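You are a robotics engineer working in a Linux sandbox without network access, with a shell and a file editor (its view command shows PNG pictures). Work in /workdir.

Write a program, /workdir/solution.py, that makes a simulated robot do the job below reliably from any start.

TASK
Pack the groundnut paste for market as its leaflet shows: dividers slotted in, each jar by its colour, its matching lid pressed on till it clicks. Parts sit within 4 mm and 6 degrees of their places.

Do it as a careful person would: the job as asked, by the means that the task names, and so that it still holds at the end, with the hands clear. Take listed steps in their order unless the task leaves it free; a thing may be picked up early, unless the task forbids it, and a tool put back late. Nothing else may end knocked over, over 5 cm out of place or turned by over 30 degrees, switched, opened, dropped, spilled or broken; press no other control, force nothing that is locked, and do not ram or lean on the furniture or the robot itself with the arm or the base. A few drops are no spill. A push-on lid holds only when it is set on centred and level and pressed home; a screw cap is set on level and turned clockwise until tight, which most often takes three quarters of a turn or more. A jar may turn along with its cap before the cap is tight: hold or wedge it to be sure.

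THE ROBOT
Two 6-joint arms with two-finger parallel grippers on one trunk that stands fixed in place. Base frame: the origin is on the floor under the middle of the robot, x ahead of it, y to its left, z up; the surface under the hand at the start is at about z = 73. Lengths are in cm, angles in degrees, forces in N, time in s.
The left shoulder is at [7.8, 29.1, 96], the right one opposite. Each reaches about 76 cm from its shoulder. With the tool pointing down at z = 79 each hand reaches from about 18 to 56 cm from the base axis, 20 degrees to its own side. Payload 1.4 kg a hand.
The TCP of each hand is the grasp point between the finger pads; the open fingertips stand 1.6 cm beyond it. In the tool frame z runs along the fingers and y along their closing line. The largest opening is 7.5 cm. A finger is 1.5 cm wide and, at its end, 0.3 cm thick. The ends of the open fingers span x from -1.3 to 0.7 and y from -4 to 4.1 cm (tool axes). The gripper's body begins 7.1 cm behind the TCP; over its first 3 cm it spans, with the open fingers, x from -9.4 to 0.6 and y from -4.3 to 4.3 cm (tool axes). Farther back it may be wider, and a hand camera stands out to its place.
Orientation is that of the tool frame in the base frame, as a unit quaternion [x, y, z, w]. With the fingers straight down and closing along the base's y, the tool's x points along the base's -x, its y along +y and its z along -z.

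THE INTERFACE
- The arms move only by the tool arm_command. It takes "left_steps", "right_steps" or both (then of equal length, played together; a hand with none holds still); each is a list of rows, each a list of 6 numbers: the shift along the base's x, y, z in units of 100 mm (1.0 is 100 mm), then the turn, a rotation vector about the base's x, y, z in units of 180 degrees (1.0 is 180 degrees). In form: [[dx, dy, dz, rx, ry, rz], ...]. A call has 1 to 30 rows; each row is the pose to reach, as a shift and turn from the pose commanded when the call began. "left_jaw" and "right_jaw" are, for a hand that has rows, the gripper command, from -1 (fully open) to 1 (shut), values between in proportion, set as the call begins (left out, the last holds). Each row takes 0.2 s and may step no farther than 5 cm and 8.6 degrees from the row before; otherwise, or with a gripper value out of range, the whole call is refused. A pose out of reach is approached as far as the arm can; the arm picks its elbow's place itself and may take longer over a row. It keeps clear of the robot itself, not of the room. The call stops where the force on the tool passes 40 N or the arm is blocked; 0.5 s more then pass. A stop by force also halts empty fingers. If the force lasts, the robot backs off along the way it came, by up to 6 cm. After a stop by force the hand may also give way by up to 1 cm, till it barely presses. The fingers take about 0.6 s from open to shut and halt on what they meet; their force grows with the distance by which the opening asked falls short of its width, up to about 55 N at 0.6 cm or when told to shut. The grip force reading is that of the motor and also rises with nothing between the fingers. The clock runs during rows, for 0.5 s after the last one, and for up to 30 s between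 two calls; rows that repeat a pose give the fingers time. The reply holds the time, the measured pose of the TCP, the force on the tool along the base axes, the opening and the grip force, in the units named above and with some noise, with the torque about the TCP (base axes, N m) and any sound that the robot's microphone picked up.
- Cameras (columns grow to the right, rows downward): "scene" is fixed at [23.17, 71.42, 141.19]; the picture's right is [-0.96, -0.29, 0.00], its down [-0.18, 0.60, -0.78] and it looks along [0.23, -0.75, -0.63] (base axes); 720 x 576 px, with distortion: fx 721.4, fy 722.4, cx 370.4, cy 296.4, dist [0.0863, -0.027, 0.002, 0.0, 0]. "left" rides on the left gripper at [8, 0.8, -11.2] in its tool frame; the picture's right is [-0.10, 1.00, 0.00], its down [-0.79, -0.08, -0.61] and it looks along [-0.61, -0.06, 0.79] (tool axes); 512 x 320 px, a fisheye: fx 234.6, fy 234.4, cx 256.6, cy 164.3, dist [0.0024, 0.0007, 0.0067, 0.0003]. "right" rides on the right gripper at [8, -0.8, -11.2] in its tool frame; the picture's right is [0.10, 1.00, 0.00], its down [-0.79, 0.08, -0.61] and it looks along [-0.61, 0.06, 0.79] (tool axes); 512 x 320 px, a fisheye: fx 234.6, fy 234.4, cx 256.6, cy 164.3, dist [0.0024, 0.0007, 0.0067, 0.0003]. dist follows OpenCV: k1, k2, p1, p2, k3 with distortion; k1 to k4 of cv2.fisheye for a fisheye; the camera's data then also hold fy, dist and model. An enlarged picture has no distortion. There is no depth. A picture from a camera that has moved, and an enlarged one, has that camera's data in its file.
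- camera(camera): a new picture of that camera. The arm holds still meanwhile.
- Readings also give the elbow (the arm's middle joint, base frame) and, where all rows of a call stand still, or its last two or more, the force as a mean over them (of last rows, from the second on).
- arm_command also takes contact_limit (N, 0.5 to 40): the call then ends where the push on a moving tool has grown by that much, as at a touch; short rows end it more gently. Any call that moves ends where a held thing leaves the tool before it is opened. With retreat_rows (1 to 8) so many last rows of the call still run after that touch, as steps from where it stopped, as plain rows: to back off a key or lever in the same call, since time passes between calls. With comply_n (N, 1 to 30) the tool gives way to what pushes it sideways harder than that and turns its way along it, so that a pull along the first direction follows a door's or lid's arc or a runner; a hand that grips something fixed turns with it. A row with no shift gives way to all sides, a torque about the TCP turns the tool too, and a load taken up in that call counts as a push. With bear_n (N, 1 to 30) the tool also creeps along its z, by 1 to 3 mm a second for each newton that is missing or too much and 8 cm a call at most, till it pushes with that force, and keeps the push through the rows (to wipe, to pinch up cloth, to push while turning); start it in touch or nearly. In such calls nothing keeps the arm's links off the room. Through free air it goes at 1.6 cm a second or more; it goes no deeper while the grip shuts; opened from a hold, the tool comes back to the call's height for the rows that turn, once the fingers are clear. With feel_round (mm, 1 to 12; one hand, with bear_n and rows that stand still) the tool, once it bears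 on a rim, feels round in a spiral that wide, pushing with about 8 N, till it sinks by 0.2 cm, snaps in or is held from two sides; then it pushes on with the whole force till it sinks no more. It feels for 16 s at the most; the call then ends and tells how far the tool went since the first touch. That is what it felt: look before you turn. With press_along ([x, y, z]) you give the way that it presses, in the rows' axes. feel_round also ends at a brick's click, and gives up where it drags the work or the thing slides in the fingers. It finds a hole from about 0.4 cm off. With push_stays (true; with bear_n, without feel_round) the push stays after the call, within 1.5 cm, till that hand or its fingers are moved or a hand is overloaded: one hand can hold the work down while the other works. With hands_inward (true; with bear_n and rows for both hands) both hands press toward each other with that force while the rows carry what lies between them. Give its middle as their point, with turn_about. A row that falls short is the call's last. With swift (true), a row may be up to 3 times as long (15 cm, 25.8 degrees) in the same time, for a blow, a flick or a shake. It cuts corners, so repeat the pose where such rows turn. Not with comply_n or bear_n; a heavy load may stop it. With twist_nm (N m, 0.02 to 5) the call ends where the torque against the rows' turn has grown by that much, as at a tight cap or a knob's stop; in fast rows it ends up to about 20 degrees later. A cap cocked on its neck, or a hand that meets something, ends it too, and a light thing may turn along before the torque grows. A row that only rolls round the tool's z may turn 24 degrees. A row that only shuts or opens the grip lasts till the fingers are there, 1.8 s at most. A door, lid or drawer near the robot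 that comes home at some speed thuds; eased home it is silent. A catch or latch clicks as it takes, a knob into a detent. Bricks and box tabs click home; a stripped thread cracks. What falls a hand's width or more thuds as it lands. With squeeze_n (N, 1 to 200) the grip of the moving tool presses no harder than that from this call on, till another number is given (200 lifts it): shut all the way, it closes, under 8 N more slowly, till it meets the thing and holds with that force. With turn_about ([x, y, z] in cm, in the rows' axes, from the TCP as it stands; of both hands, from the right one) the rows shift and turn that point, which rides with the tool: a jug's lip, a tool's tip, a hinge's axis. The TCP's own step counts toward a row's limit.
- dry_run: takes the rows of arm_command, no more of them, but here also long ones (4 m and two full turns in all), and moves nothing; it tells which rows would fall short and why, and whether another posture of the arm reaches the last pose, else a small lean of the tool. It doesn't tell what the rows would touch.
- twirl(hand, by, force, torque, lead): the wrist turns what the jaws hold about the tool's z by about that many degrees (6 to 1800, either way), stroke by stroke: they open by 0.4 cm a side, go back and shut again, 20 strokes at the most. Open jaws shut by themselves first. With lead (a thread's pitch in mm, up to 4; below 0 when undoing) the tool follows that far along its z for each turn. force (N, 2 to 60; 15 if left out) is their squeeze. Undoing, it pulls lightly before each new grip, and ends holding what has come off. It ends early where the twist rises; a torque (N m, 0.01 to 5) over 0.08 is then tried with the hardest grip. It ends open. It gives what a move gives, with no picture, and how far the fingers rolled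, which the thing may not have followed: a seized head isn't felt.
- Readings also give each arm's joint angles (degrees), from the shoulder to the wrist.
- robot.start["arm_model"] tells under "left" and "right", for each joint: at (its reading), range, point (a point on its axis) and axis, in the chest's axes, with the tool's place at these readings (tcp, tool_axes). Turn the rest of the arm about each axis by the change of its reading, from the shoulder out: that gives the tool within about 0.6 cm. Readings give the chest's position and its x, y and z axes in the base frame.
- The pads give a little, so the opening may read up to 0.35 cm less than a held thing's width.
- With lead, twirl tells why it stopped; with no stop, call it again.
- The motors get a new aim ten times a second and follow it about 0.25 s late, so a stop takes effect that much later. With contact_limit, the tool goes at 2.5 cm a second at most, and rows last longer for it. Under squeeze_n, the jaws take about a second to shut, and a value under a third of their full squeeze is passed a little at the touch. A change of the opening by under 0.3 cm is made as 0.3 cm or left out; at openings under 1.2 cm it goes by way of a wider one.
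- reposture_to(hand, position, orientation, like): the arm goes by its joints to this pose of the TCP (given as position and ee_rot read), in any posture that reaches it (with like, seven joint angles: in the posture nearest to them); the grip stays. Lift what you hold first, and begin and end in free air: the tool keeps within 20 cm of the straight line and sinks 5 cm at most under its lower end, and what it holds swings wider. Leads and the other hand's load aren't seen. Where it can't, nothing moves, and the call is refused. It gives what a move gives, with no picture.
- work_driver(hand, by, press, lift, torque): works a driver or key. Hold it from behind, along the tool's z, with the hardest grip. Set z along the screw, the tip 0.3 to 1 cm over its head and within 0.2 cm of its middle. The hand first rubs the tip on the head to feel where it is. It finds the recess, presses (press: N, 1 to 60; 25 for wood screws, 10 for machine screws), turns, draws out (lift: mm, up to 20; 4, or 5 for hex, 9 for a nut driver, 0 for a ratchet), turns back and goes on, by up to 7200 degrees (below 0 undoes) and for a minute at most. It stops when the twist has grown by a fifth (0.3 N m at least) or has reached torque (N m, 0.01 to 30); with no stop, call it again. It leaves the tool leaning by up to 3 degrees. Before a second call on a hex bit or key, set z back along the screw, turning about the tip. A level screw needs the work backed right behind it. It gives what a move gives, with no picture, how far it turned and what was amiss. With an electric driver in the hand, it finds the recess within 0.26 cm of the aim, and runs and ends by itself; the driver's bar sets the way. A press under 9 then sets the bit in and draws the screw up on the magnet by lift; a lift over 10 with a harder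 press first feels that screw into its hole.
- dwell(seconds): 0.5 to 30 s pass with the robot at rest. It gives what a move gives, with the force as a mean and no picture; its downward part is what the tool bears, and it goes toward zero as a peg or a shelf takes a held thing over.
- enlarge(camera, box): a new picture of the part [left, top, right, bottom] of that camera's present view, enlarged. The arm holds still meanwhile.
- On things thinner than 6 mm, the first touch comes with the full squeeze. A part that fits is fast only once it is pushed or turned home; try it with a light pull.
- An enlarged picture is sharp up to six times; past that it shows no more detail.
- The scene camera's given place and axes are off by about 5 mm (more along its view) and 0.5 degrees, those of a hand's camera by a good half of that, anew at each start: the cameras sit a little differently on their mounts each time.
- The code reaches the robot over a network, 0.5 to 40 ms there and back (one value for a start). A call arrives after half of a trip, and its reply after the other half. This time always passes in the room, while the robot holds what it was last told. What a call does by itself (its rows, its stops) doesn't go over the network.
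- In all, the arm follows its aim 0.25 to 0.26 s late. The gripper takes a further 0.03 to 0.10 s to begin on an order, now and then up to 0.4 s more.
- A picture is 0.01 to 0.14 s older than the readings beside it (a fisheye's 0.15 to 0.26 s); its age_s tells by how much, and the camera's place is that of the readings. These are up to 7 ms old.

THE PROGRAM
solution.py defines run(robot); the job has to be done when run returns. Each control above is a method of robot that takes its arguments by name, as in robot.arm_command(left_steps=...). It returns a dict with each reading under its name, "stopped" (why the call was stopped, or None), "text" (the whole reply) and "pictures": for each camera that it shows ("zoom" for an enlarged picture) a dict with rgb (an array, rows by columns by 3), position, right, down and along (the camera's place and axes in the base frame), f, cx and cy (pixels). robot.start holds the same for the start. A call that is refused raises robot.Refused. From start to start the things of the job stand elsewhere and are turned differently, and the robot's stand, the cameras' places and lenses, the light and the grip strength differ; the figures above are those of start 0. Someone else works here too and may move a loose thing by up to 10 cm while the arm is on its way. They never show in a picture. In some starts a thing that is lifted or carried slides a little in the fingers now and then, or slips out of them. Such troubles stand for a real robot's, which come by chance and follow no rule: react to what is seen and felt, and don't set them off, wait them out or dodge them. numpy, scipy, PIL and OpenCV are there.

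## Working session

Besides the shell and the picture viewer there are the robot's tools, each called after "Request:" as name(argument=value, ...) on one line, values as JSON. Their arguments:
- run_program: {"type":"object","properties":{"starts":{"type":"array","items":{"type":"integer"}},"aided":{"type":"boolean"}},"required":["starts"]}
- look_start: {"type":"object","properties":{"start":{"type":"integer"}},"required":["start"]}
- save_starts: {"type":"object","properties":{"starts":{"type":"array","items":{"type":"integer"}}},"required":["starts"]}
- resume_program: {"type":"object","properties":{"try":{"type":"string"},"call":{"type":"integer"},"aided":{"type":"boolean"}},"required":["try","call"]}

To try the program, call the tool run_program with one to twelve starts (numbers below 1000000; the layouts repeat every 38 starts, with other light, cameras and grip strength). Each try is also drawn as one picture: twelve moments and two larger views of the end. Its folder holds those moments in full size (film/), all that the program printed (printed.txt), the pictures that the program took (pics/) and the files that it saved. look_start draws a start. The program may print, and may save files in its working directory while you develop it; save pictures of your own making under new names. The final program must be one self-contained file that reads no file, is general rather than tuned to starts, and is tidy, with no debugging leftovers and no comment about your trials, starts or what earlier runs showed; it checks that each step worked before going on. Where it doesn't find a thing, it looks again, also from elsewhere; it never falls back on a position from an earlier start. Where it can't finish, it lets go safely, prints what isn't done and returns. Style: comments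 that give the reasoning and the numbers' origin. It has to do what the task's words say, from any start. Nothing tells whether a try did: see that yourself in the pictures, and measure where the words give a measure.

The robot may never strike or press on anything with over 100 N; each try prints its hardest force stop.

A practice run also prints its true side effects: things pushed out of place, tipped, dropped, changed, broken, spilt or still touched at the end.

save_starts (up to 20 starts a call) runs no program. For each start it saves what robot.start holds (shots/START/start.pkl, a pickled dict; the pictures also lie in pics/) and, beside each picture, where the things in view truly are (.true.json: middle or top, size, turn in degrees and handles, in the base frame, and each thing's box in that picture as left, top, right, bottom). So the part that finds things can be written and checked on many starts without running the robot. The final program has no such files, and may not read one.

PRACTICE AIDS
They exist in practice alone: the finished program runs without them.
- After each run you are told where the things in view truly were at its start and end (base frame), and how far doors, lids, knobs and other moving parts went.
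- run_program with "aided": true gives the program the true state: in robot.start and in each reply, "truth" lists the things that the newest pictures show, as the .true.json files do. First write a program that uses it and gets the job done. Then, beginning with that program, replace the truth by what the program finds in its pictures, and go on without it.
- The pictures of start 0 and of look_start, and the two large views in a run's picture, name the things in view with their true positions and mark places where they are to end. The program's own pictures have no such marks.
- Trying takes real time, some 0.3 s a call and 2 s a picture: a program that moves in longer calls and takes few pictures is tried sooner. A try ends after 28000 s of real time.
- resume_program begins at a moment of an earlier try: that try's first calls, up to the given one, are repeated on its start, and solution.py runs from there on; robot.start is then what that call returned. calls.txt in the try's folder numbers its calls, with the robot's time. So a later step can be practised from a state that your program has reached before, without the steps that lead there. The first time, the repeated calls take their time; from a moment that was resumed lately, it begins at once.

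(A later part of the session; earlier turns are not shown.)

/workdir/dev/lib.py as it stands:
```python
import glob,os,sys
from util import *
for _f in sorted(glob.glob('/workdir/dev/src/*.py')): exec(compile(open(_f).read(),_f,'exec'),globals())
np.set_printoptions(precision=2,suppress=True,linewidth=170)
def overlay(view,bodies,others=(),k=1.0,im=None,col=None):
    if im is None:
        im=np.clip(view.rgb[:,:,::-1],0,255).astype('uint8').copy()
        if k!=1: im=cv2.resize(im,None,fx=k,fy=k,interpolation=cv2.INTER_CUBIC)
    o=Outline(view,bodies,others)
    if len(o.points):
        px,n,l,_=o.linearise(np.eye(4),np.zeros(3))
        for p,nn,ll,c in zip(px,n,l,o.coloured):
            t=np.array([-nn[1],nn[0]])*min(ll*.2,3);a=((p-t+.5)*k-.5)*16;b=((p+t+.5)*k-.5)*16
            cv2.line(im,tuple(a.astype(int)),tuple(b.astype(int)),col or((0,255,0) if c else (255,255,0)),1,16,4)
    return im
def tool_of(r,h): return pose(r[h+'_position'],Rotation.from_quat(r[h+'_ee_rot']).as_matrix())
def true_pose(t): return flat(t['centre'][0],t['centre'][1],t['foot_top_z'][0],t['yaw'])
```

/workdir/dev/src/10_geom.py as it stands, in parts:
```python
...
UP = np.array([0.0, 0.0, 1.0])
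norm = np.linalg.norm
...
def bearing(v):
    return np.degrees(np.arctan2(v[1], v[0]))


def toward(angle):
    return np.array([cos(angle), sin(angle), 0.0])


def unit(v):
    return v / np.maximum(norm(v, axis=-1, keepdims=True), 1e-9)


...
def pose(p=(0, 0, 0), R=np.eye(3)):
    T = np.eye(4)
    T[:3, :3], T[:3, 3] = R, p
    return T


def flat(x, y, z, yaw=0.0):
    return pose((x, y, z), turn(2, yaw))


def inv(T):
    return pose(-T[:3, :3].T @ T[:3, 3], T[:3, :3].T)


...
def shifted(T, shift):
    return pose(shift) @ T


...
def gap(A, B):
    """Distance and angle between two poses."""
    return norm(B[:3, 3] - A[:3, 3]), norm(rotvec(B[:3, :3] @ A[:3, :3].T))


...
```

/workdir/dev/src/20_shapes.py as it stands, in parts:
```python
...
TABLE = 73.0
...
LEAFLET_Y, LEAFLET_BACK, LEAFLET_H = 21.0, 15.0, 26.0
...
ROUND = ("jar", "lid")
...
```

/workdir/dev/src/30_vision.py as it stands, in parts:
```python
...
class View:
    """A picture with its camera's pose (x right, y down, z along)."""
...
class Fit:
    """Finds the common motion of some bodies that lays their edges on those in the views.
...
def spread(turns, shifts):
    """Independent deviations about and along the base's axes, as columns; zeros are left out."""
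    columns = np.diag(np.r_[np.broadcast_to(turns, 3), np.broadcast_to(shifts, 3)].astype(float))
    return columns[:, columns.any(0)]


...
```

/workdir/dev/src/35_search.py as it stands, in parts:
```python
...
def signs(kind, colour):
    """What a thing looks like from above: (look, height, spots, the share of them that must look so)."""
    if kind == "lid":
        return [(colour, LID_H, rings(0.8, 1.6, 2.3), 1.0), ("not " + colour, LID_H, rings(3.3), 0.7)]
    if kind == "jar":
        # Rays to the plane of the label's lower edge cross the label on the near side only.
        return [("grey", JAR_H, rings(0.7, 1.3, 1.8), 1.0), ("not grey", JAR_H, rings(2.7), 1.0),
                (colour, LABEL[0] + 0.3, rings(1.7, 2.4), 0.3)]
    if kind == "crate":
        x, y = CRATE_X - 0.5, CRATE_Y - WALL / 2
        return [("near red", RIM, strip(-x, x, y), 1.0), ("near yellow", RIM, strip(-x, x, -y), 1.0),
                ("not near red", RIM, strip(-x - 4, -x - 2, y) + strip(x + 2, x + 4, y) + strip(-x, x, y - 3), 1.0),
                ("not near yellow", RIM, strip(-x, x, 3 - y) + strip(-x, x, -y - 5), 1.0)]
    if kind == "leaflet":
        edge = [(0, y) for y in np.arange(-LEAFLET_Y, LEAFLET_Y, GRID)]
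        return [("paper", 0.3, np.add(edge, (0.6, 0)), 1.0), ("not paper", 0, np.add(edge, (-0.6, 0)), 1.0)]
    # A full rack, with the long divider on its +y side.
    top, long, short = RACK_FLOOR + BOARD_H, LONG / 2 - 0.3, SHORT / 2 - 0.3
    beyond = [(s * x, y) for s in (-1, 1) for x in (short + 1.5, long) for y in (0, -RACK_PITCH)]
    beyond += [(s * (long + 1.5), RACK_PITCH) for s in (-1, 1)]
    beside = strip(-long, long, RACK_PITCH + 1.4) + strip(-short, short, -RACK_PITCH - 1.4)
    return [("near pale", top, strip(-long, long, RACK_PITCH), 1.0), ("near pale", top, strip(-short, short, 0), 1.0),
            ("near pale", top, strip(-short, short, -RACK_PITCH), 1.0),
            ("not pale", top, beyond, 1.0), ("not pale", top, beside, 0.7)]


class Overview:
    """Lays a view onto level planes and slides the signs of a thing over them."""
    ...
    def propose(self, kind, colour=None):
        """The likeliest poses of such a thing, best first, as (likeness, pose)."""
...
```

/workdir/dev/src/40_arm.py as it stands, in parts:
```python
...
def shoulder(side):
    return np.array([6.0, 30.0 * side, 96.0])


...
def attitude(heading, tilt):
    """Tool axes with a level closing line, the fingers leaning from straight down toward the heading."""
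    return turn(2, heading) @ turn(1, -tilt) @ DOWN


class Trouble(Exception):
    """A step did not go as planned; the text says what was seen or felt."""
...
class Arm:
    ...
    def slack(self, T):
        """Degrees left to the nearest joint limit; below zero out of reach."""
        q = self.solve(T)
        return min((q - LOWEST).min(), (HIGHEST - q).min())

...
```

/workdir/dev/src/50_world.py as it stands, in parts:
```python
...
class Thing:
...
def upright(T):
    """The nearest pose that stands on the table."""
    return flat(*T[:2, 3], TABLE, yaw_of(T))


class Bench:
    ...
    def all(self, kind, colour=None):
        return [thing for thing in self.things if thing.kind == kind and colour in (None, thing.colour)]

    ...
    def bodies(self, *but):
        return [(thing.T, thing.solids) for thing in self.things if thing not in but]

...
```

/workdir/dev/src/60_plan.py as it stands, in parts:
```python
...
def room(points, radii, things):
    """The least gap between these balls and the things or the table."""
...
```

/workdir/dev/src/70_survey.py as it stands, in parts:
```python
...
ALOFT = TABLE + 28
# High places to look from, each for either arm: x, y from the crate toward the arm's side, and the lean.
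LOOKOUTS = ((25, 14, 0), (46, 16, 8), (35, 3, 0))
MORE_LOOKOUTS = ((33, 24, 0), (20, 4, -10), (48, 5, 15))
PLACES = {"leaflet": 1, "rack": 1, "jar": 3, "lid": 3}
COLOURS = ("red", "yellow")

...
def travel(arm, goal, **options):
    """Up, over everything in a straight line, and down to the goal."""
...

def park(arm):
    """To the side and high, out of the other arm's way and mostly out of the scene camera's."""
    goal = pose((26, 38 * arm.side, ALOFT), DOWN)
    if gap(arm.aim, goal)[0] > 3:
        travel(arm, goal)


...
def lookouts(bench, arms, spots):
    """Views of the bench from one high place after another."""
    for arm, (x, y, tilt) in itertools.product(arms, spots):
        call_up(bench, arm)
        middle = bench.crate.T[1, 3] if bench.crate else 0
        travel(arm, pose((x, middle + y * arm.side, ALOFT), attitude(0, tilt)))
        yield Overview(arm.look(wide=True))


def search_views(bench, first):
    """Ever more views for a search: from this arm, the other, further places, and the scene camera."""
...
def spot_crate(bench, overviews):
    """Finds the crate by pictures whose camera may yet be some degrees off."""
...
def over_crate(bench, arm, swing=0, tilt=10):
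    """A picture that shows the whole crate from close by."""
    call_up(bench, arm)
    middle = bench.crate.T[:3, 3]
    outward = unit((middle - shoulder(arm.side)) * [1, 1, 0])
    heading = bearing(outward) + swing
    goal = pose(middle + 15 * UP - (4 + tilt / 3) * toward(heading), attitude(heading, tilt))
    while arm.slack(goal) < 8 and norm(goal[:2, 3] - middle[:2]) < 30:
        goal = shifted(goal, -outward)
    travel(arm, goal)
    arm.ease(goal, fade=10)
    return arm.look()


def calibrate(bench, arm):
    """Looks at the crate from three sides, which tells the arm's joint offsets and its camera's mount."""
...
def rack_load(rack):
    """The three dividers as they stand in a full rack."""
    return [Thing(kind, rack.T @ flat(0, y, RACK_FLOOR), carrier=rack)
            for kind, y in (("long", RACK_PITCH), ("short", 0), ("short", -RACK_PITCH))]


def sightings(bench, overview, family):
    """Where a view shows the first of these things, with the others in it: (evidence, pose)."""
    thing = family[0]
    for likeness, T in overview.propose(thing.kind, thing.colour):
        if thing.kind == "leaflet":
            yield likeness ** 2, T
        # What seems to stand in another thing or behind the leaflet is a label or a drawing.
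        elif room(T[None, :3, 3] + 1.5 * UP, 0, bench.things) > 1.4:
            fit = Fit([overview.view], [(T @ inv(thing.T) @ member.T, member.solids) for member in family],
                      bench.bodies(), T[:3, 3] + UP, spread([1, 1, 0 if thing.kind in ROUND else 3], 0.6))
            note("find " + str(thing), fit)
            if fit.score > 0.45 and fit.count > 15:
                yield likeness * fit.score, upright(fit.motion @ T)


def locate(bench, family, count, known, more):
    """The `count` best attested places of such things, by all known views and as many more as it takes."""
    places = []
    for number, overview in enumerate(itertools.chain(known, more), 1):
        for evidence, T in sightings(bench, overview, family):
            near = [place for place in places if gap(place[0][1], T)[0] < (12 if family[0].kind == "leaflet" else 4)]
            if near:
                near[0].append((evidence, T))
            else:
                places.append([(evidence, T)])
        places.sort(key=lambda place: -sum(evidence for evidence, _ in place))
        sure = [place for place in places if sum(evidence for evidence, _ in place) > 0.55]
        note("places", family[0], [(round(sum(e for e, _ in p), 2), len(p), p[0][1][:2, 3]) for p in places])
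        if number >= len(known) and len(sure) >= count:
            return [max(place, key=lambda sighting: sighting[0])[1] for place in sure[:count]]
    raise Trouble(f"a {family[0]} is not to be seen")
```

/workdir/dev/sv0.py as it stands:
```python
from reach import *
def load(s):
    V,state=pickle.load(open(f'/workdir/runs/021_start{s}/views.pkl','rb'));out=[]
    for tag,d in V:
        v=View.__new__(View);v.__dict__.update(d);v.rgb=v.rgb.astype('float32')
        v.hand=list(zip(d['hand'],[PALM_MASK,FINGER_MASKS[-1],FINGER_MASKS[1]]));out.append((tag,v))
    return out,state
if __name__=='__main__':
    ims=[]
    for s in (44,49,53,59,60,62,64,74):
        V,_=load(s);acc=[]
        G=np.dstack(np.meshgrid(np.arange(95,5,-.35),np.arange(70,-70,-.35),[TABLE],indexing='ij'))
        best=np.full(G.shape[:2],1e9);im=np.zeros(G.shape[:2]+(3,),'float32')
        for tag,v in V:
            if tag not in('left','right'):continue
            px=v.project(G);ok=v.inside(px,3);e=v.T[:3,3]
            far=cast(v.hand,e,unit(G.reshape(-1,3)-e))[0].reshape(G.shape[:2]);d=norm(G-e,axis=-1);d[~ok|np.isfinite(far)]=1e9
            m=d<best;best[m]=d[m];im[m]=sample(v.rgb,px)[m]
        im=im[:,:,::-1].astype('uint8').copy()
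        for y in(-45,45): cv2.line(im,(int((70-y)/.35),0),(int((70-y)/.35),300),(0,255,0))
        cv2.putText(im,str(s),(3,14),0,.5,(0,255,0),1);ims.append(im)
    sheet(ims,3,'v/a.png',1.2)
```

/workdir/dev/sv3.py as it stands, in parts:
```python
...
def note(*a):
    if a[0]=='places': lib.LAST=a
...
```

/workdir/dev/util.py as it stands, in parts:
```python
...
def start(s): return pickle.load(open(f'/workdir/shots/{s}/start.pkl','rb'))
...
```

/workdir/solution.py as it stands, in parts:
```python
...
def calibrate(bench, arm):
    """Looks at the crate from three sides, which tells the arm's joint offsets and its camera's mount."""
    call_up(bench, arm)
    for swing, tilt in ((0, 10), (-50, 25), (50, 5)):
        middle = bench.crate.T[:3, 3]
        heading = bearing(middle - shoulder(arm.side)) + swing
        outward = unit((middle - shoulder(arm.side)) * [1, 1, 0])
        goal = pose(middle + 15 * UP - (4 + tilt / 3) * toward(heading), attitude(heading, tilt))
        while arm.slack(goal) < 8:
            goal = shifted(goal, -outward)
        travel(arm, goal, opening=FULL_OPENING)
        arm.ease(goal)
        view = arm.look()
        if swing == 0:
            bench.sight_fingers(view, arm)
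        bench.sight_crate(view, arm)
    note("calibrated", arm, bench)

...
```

View /workdir/dev/v/a.png

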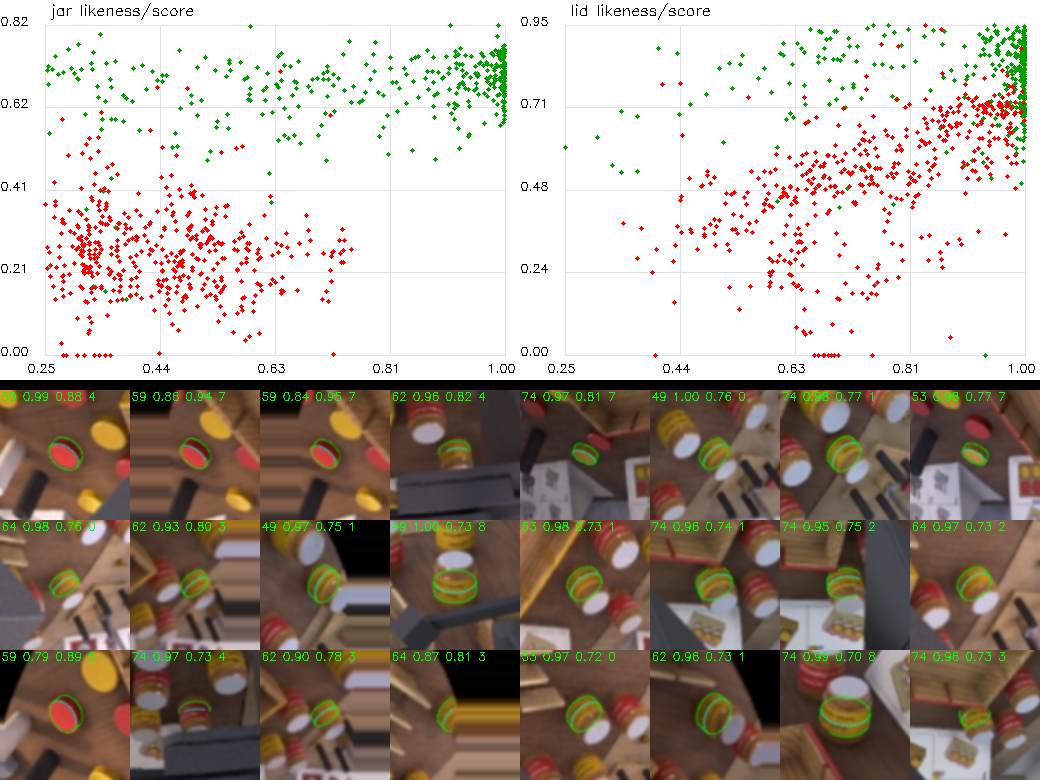

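```bash
cd /workdir/dev; python3 - <<'EOF'
p='src/70_survey.py';s=open(p).read()
a=s.index('def sightings(')
s=s[:a]+'''def sightings(bench, overview, family):
    """Where a view shows the first of these things, with the others in it: (evidence, pose)."""
    thing, found = family[0], []
    for likeness, T in overview.propose(thing.kind, thing.colour):
        foot = T[:3, 3] + 1.5 * UP
        sight_line = foot + np.outer(np.arange(12), unit(overview.view.T[:3, 3] - foot))
        if thing.kind == "leaflet":
            return [(likeness ** 2, T)]
        # What seems to stand in or behind another thing is its label, or a drawing on the leaflet.
        if room(sight_line, 0, bench.things) > 1.0:
            fit = Fit([overview.view], [(T @ inv(thing.T) @ member.T, member.solids) for member in family],
                      bench.bodies(), foot, spread([1, 1, 0 if thing.kind in ROUND else 3], 0.6))
            note("find " + str(thing), fit)
            T = upright(fit.motion @ T)
            # Chance likenesses score up to about 0.45, and true ones about 0.7.
            if fit.score > 0.42 and fit.count > 15 and all(gap(T, other)[0] > 4 for _, other in found):
                found.append((likeness * min(1, (fit.score - 0.4) / 0.25), T))
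    return found


def locate(bench, family, count, known, more):
    """The `count` best attested places of such things, by all known views and as many more as it takes."""
    def weight(place):
        return sum(evidence for evidence, _ in place)

    places, apart = [], 4.5 if family[0].kind in ROUND else 10
    for number, overview in enumerate(itertools.chain(known, more), 1):
        for evidence, T in sightings(bench, overview, family):
            near = [place for place in places if gap(place[0][1], T)[0] < apart]
            if not near:
                places.append([])
            (near or places[-1:])[0].append((evidence, T))
        for place in places:
            place.sort(key=lambda sighting: -sighting[0])
        places.sort(key=weight, reverse=True)
        note("places", family[0], [(round(weight(p), 2), len(p), p[0][1][:2, 3]) for p in places])
        if number >= len(known) and len(places) >= count and weight(places[count - 1]) > 0.6:
            break
    if len(places) < count:
        raise Trouble(f"a {family[0]} is not to be seen")
    return [place[0][1] for place in places[:count]]


def survey(bench):
    """Makes the map: first the crate, by which the arms are calibrated, then all the rest."""
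    right = bench.arms[1]
    at_start = [Overview(View(bench.robot.start["pictures"][name])) for name in ("left", "right", "scene")]
    spot_crate(bench, itertools.chain(at_start, search_views(bench, right)))
    known = []
    for arm in bench.arms[::-1]:
        calibrate(bench, arm)
        known += lookouts(bench, [arm], LOOKOUTS)

    def more(views=lookouts(bench, bench.arms, MORE_LOOKOUTS)):
        for overview in views:
            known.append(overview)
            yield overview

    for kind, colour in [("leaflet", None), ("rack", None)] + list(itertools.product(ROUND, COLOURS)):
        model = Thing(kind, flat(0, 0, TABLE), colour)
        family = [model] + (rack_load(model) if kind == "rack" else [])
        for T in locate(bench, family, 3 if kind in ROUND else 1, list(known), more()):
            thing = Thing(kind, T, colour)
            bench.things += [thing] + (rack_load(thing) if kind == "rack" else [])
    bench.zone = np.array([thing.T[:2, 3] for thing in bench.things if thing.kind != "leaflet"])
    note("map", bench)
'''
s=s.replace('''# High places to look from, each for either arm: x, y from the crate toward the arm's side, and the lean.
LOOKOUTS = ((25, 14, 0), (46, 16, 8), (35, 3, 0))
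MORE_LOOKOUTS = ((33, 24, 0), (20, 4, -10), (48, 5, 15))
PLACES = {"leaflet": 1, "rack": 1, "jar": 3, "lid": 3}
''','''# High places to look from, each for either arm: how far before the crate, how far
# from it toward the arm's own side, and the lean.
LOOKOUTS = ((24, 12, -8), (4, 16, 8), (13, 3, 0))
MORE_LOOKOUTS = ((14, 24, 0), (24, 0, -15), (0, 5, 15))
''')
s=s.replace('''        middle = bench.crate.T[1, 3] if bench.crate else 0
        travel(arm, pose((x, middle + y * arm.side, ALOFT), attitude(0, tilt)))
''','''        middle = bench.crate.T[:3, 3] if bench.crate else (50, 0)
        travel(arm, within_reach(arm, pose((max(21, middle[0] - x), middle[1] + y * arm.side, ALOFT), attitude(0, tilt))))
''')
s=s.replace('''def park(arm):''','''def within_reach(arm, goal):
    """A pose to look from, drawn back toward the shoulder as far as the arm needs."""
    while arm.slack(goal) < 6 and norm((goal[:3, 3] - shoulder(arm.side))[:2]) > 35:
        goal = shifted(goal, unit((shoulder(arm.side) - goal[:3, 3]) * [1, 1, 0]))
    return goal


def park(arm):''')
s=s.replace('''    outward = unit((middle - shoulder(arm.side)) * [1, 1, 0])
    heading = bearing(outward) + swing
    goal = pose(middle + 15 * UP - (4 + tilt / 3) * toward(heading), attitude(heading, tilt))
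    while arm.slack(goal) < 8 and norm(goal[:2, 3] - middle[:2]) < 30:
        goal = shifted(goal, -outward)
''','''    heading = bearing(middle - shoulder(arm.side)) + swing
    goal = within_reach(arm, pose(middle + 15 * UP - (4 + tilt / 3) * toward(heading), attitude(heading, tilt)))
''')
open(p,'w').write(s)
p='src/35_search.py';s=open(p).read()
s=s.replace('''        return [("paper", 0.3, np.add(edge, (0.6, 0)), 1.0), ("not paper", 0, np.add(edge, (-0.6, 0)), 1.0)]
''','''        beyond = [(0.6, s * (LEAFLET_Y + y)) for s in (-1, 1) for y in (0.8, 1.2, 1.6)]
        return [("paper", 0.3, np.add(edge, (0.6, 0)), 1.0), ("not paper", 0, np.add(edge, (-0.6, 0)), 1.0),
                ("not paper", 0.3, beyond, 1.0)]
''')
open(p,'w').write(s)
EOF
(python3 sv3.py 44,49,53,59 > o1 & python3 sv3.py 60,62,64,74 > o2; wait; cat o1 o2 | cut -d'|' -f1)
```

```text
== 44
   leaflet: 2.98x6[60.93 18.27] 
   rack: 0.05x1/36.0 
   red jar: 4.19x6/0.8 2.64x4/1.1 2.58x3/1.1 
   yellow jar: 2.85x5/0.7 2.70x3/1.9 1.94x2/1.2 
   red lid: 4.99x5/1.6 4.98x5/1.2 2.00x2/1.6 
   yellow lid: 5.44x6/1.0 4.84x5/1.2 4.61x5/1.5 
  t 18
== 49
   leaflet: 2.80x5[66. -0.] 0.28x1[66.84 15.66] 
   rack: 1.99x2/0.9 
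   red jar: 5.54x6/0.9 3.43x6/1.2 2.81x3/1.1 
   yellow jar: 4.99x5/1.1 4.77x6/1.1 1.98x3/1.5 
   red lid: 5.32x6/1.4 4.94x5/1.2 2.00x2/1.0 
   yellow lid: 5.79x6/1.8 4.00x4/1.2 2.86x3/1.0 
  t 21
== 53
   leaflet: 0.62x2[74.13  1.47] 0.30x2[88.02  1.63] 0.19x1[74.6 12.4] 
   rack: 3.54x4/1.3 
   red jar: 5.03x6/1.0 3.25x4/1.5 2.52x5/1.2 
   yellow jar: 5.52x6/0.9 4.98x5/0.8 1.97x2/1.0 0.19x1/44.1 
   red lid: 4.93x5/1.1 4.85x5/0.5 3.62x4/0.8 
   yellow lid: 5.89x6/0.7 4.77x5/1.0 2.41x3/2.9 
  t 24
== 59
   leaflet: 2.04x4[59.6  5.2] 0.43x1[58.74 20.46] 0.16x1[73.53  1.73] 
   rack: 2.38x5/2.8 
   red jar: 3.65x5/3.5 3.15x4/1.7 3.13x4/3.2 
   yellow jar: 3.98x4/3.4 3.77x4/1.9 3.53x4/1.8 
   red lid: 5.86x6/1.3 4.88x5/1.5 3.98x4/1.5 
   yellow lid: 4.28x5/2.8 4.25x5/2.7 3.99x4/2.5 0.84x1/8.0 
  t 23
== 60
   leaflet: 2.98x5[61.4 -1. ] 0.25x1[61.39 19.03] 
a rack is not to be seen
   rack: 
   red jar: 4.99x5/0.9 4.57x6/1.3 0.78x1/0.4 
   yellow jar: 4.26x6/0.6 3.99x4/1.1 2.92x3/0.6 
   red lid: 4.98x5/0.9 4.40x5/0.9 2.72x3/0.6 0.54x2/56.4 
   yellow lid: 4.99x5/0.8 3.61x4/0.4 2.39x3/0.7 
  t 22
== 62
   leaflet: 0.96x3[74.5 12.8] 0.22x2[76.  -2.8] 
   rack: 3.44x4/0.2 
   red jar: 4.48x5/0.7 4.31x6/0.5 2.97x5/0.6 
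   yellow jar: 4.69x5/0.2 4.68x5/0.7 2.89x5/0.9 0.11x1/29.2 
   red lid: 6.00x6/0.7 5.72x6/0.5 4.41x5/0.4 
   yellow lid: 5.90x6/0.5 5.02x6/1.2 1.96x2/2.5 
  t 24
== 64
   leaflet: 0.72x3[81.   6.4] 0.68x3[82.17 -6.63] 
   rack: 3.75x5/1.3 
   red jar: 3.39x4/2.3 3.08x5/1.7 1.50x2/2.6 
   yellow jar: 4.80x6/2.5 4.60x5/1.5 0.33x1/1.4 0.08x1/26.9 
   red lid: 5.83x6/1.6 5.69x6/0.7 0.86x2/30.7 0.14x1/43.4 
   yellow lid: 5.78x6/1.2 4.82x5/0.9 1.97x2/0.5 0.78x1/9.9 
  t 24
== 74
   leaflet: 1.76x6[74.93  2.12] 
   rack: 3.67x4/1.1 
   red jar: 4.59x5/1.5 3.27x4/1.2 2.04x3/1.2 
   yellow jar: 5.69x6/1.5 5.40x6/1.2 2.18x4/1.3 
   red lid: 4.91x5/0.9 4.87x5/0.7 1.94x2/1.0 1.44x4/63.3 0.22x1/64.1 
   yellow lid: 5.85x6/0.9 3.60x4/1.5 0.97x1/3.8 
  t 25
```

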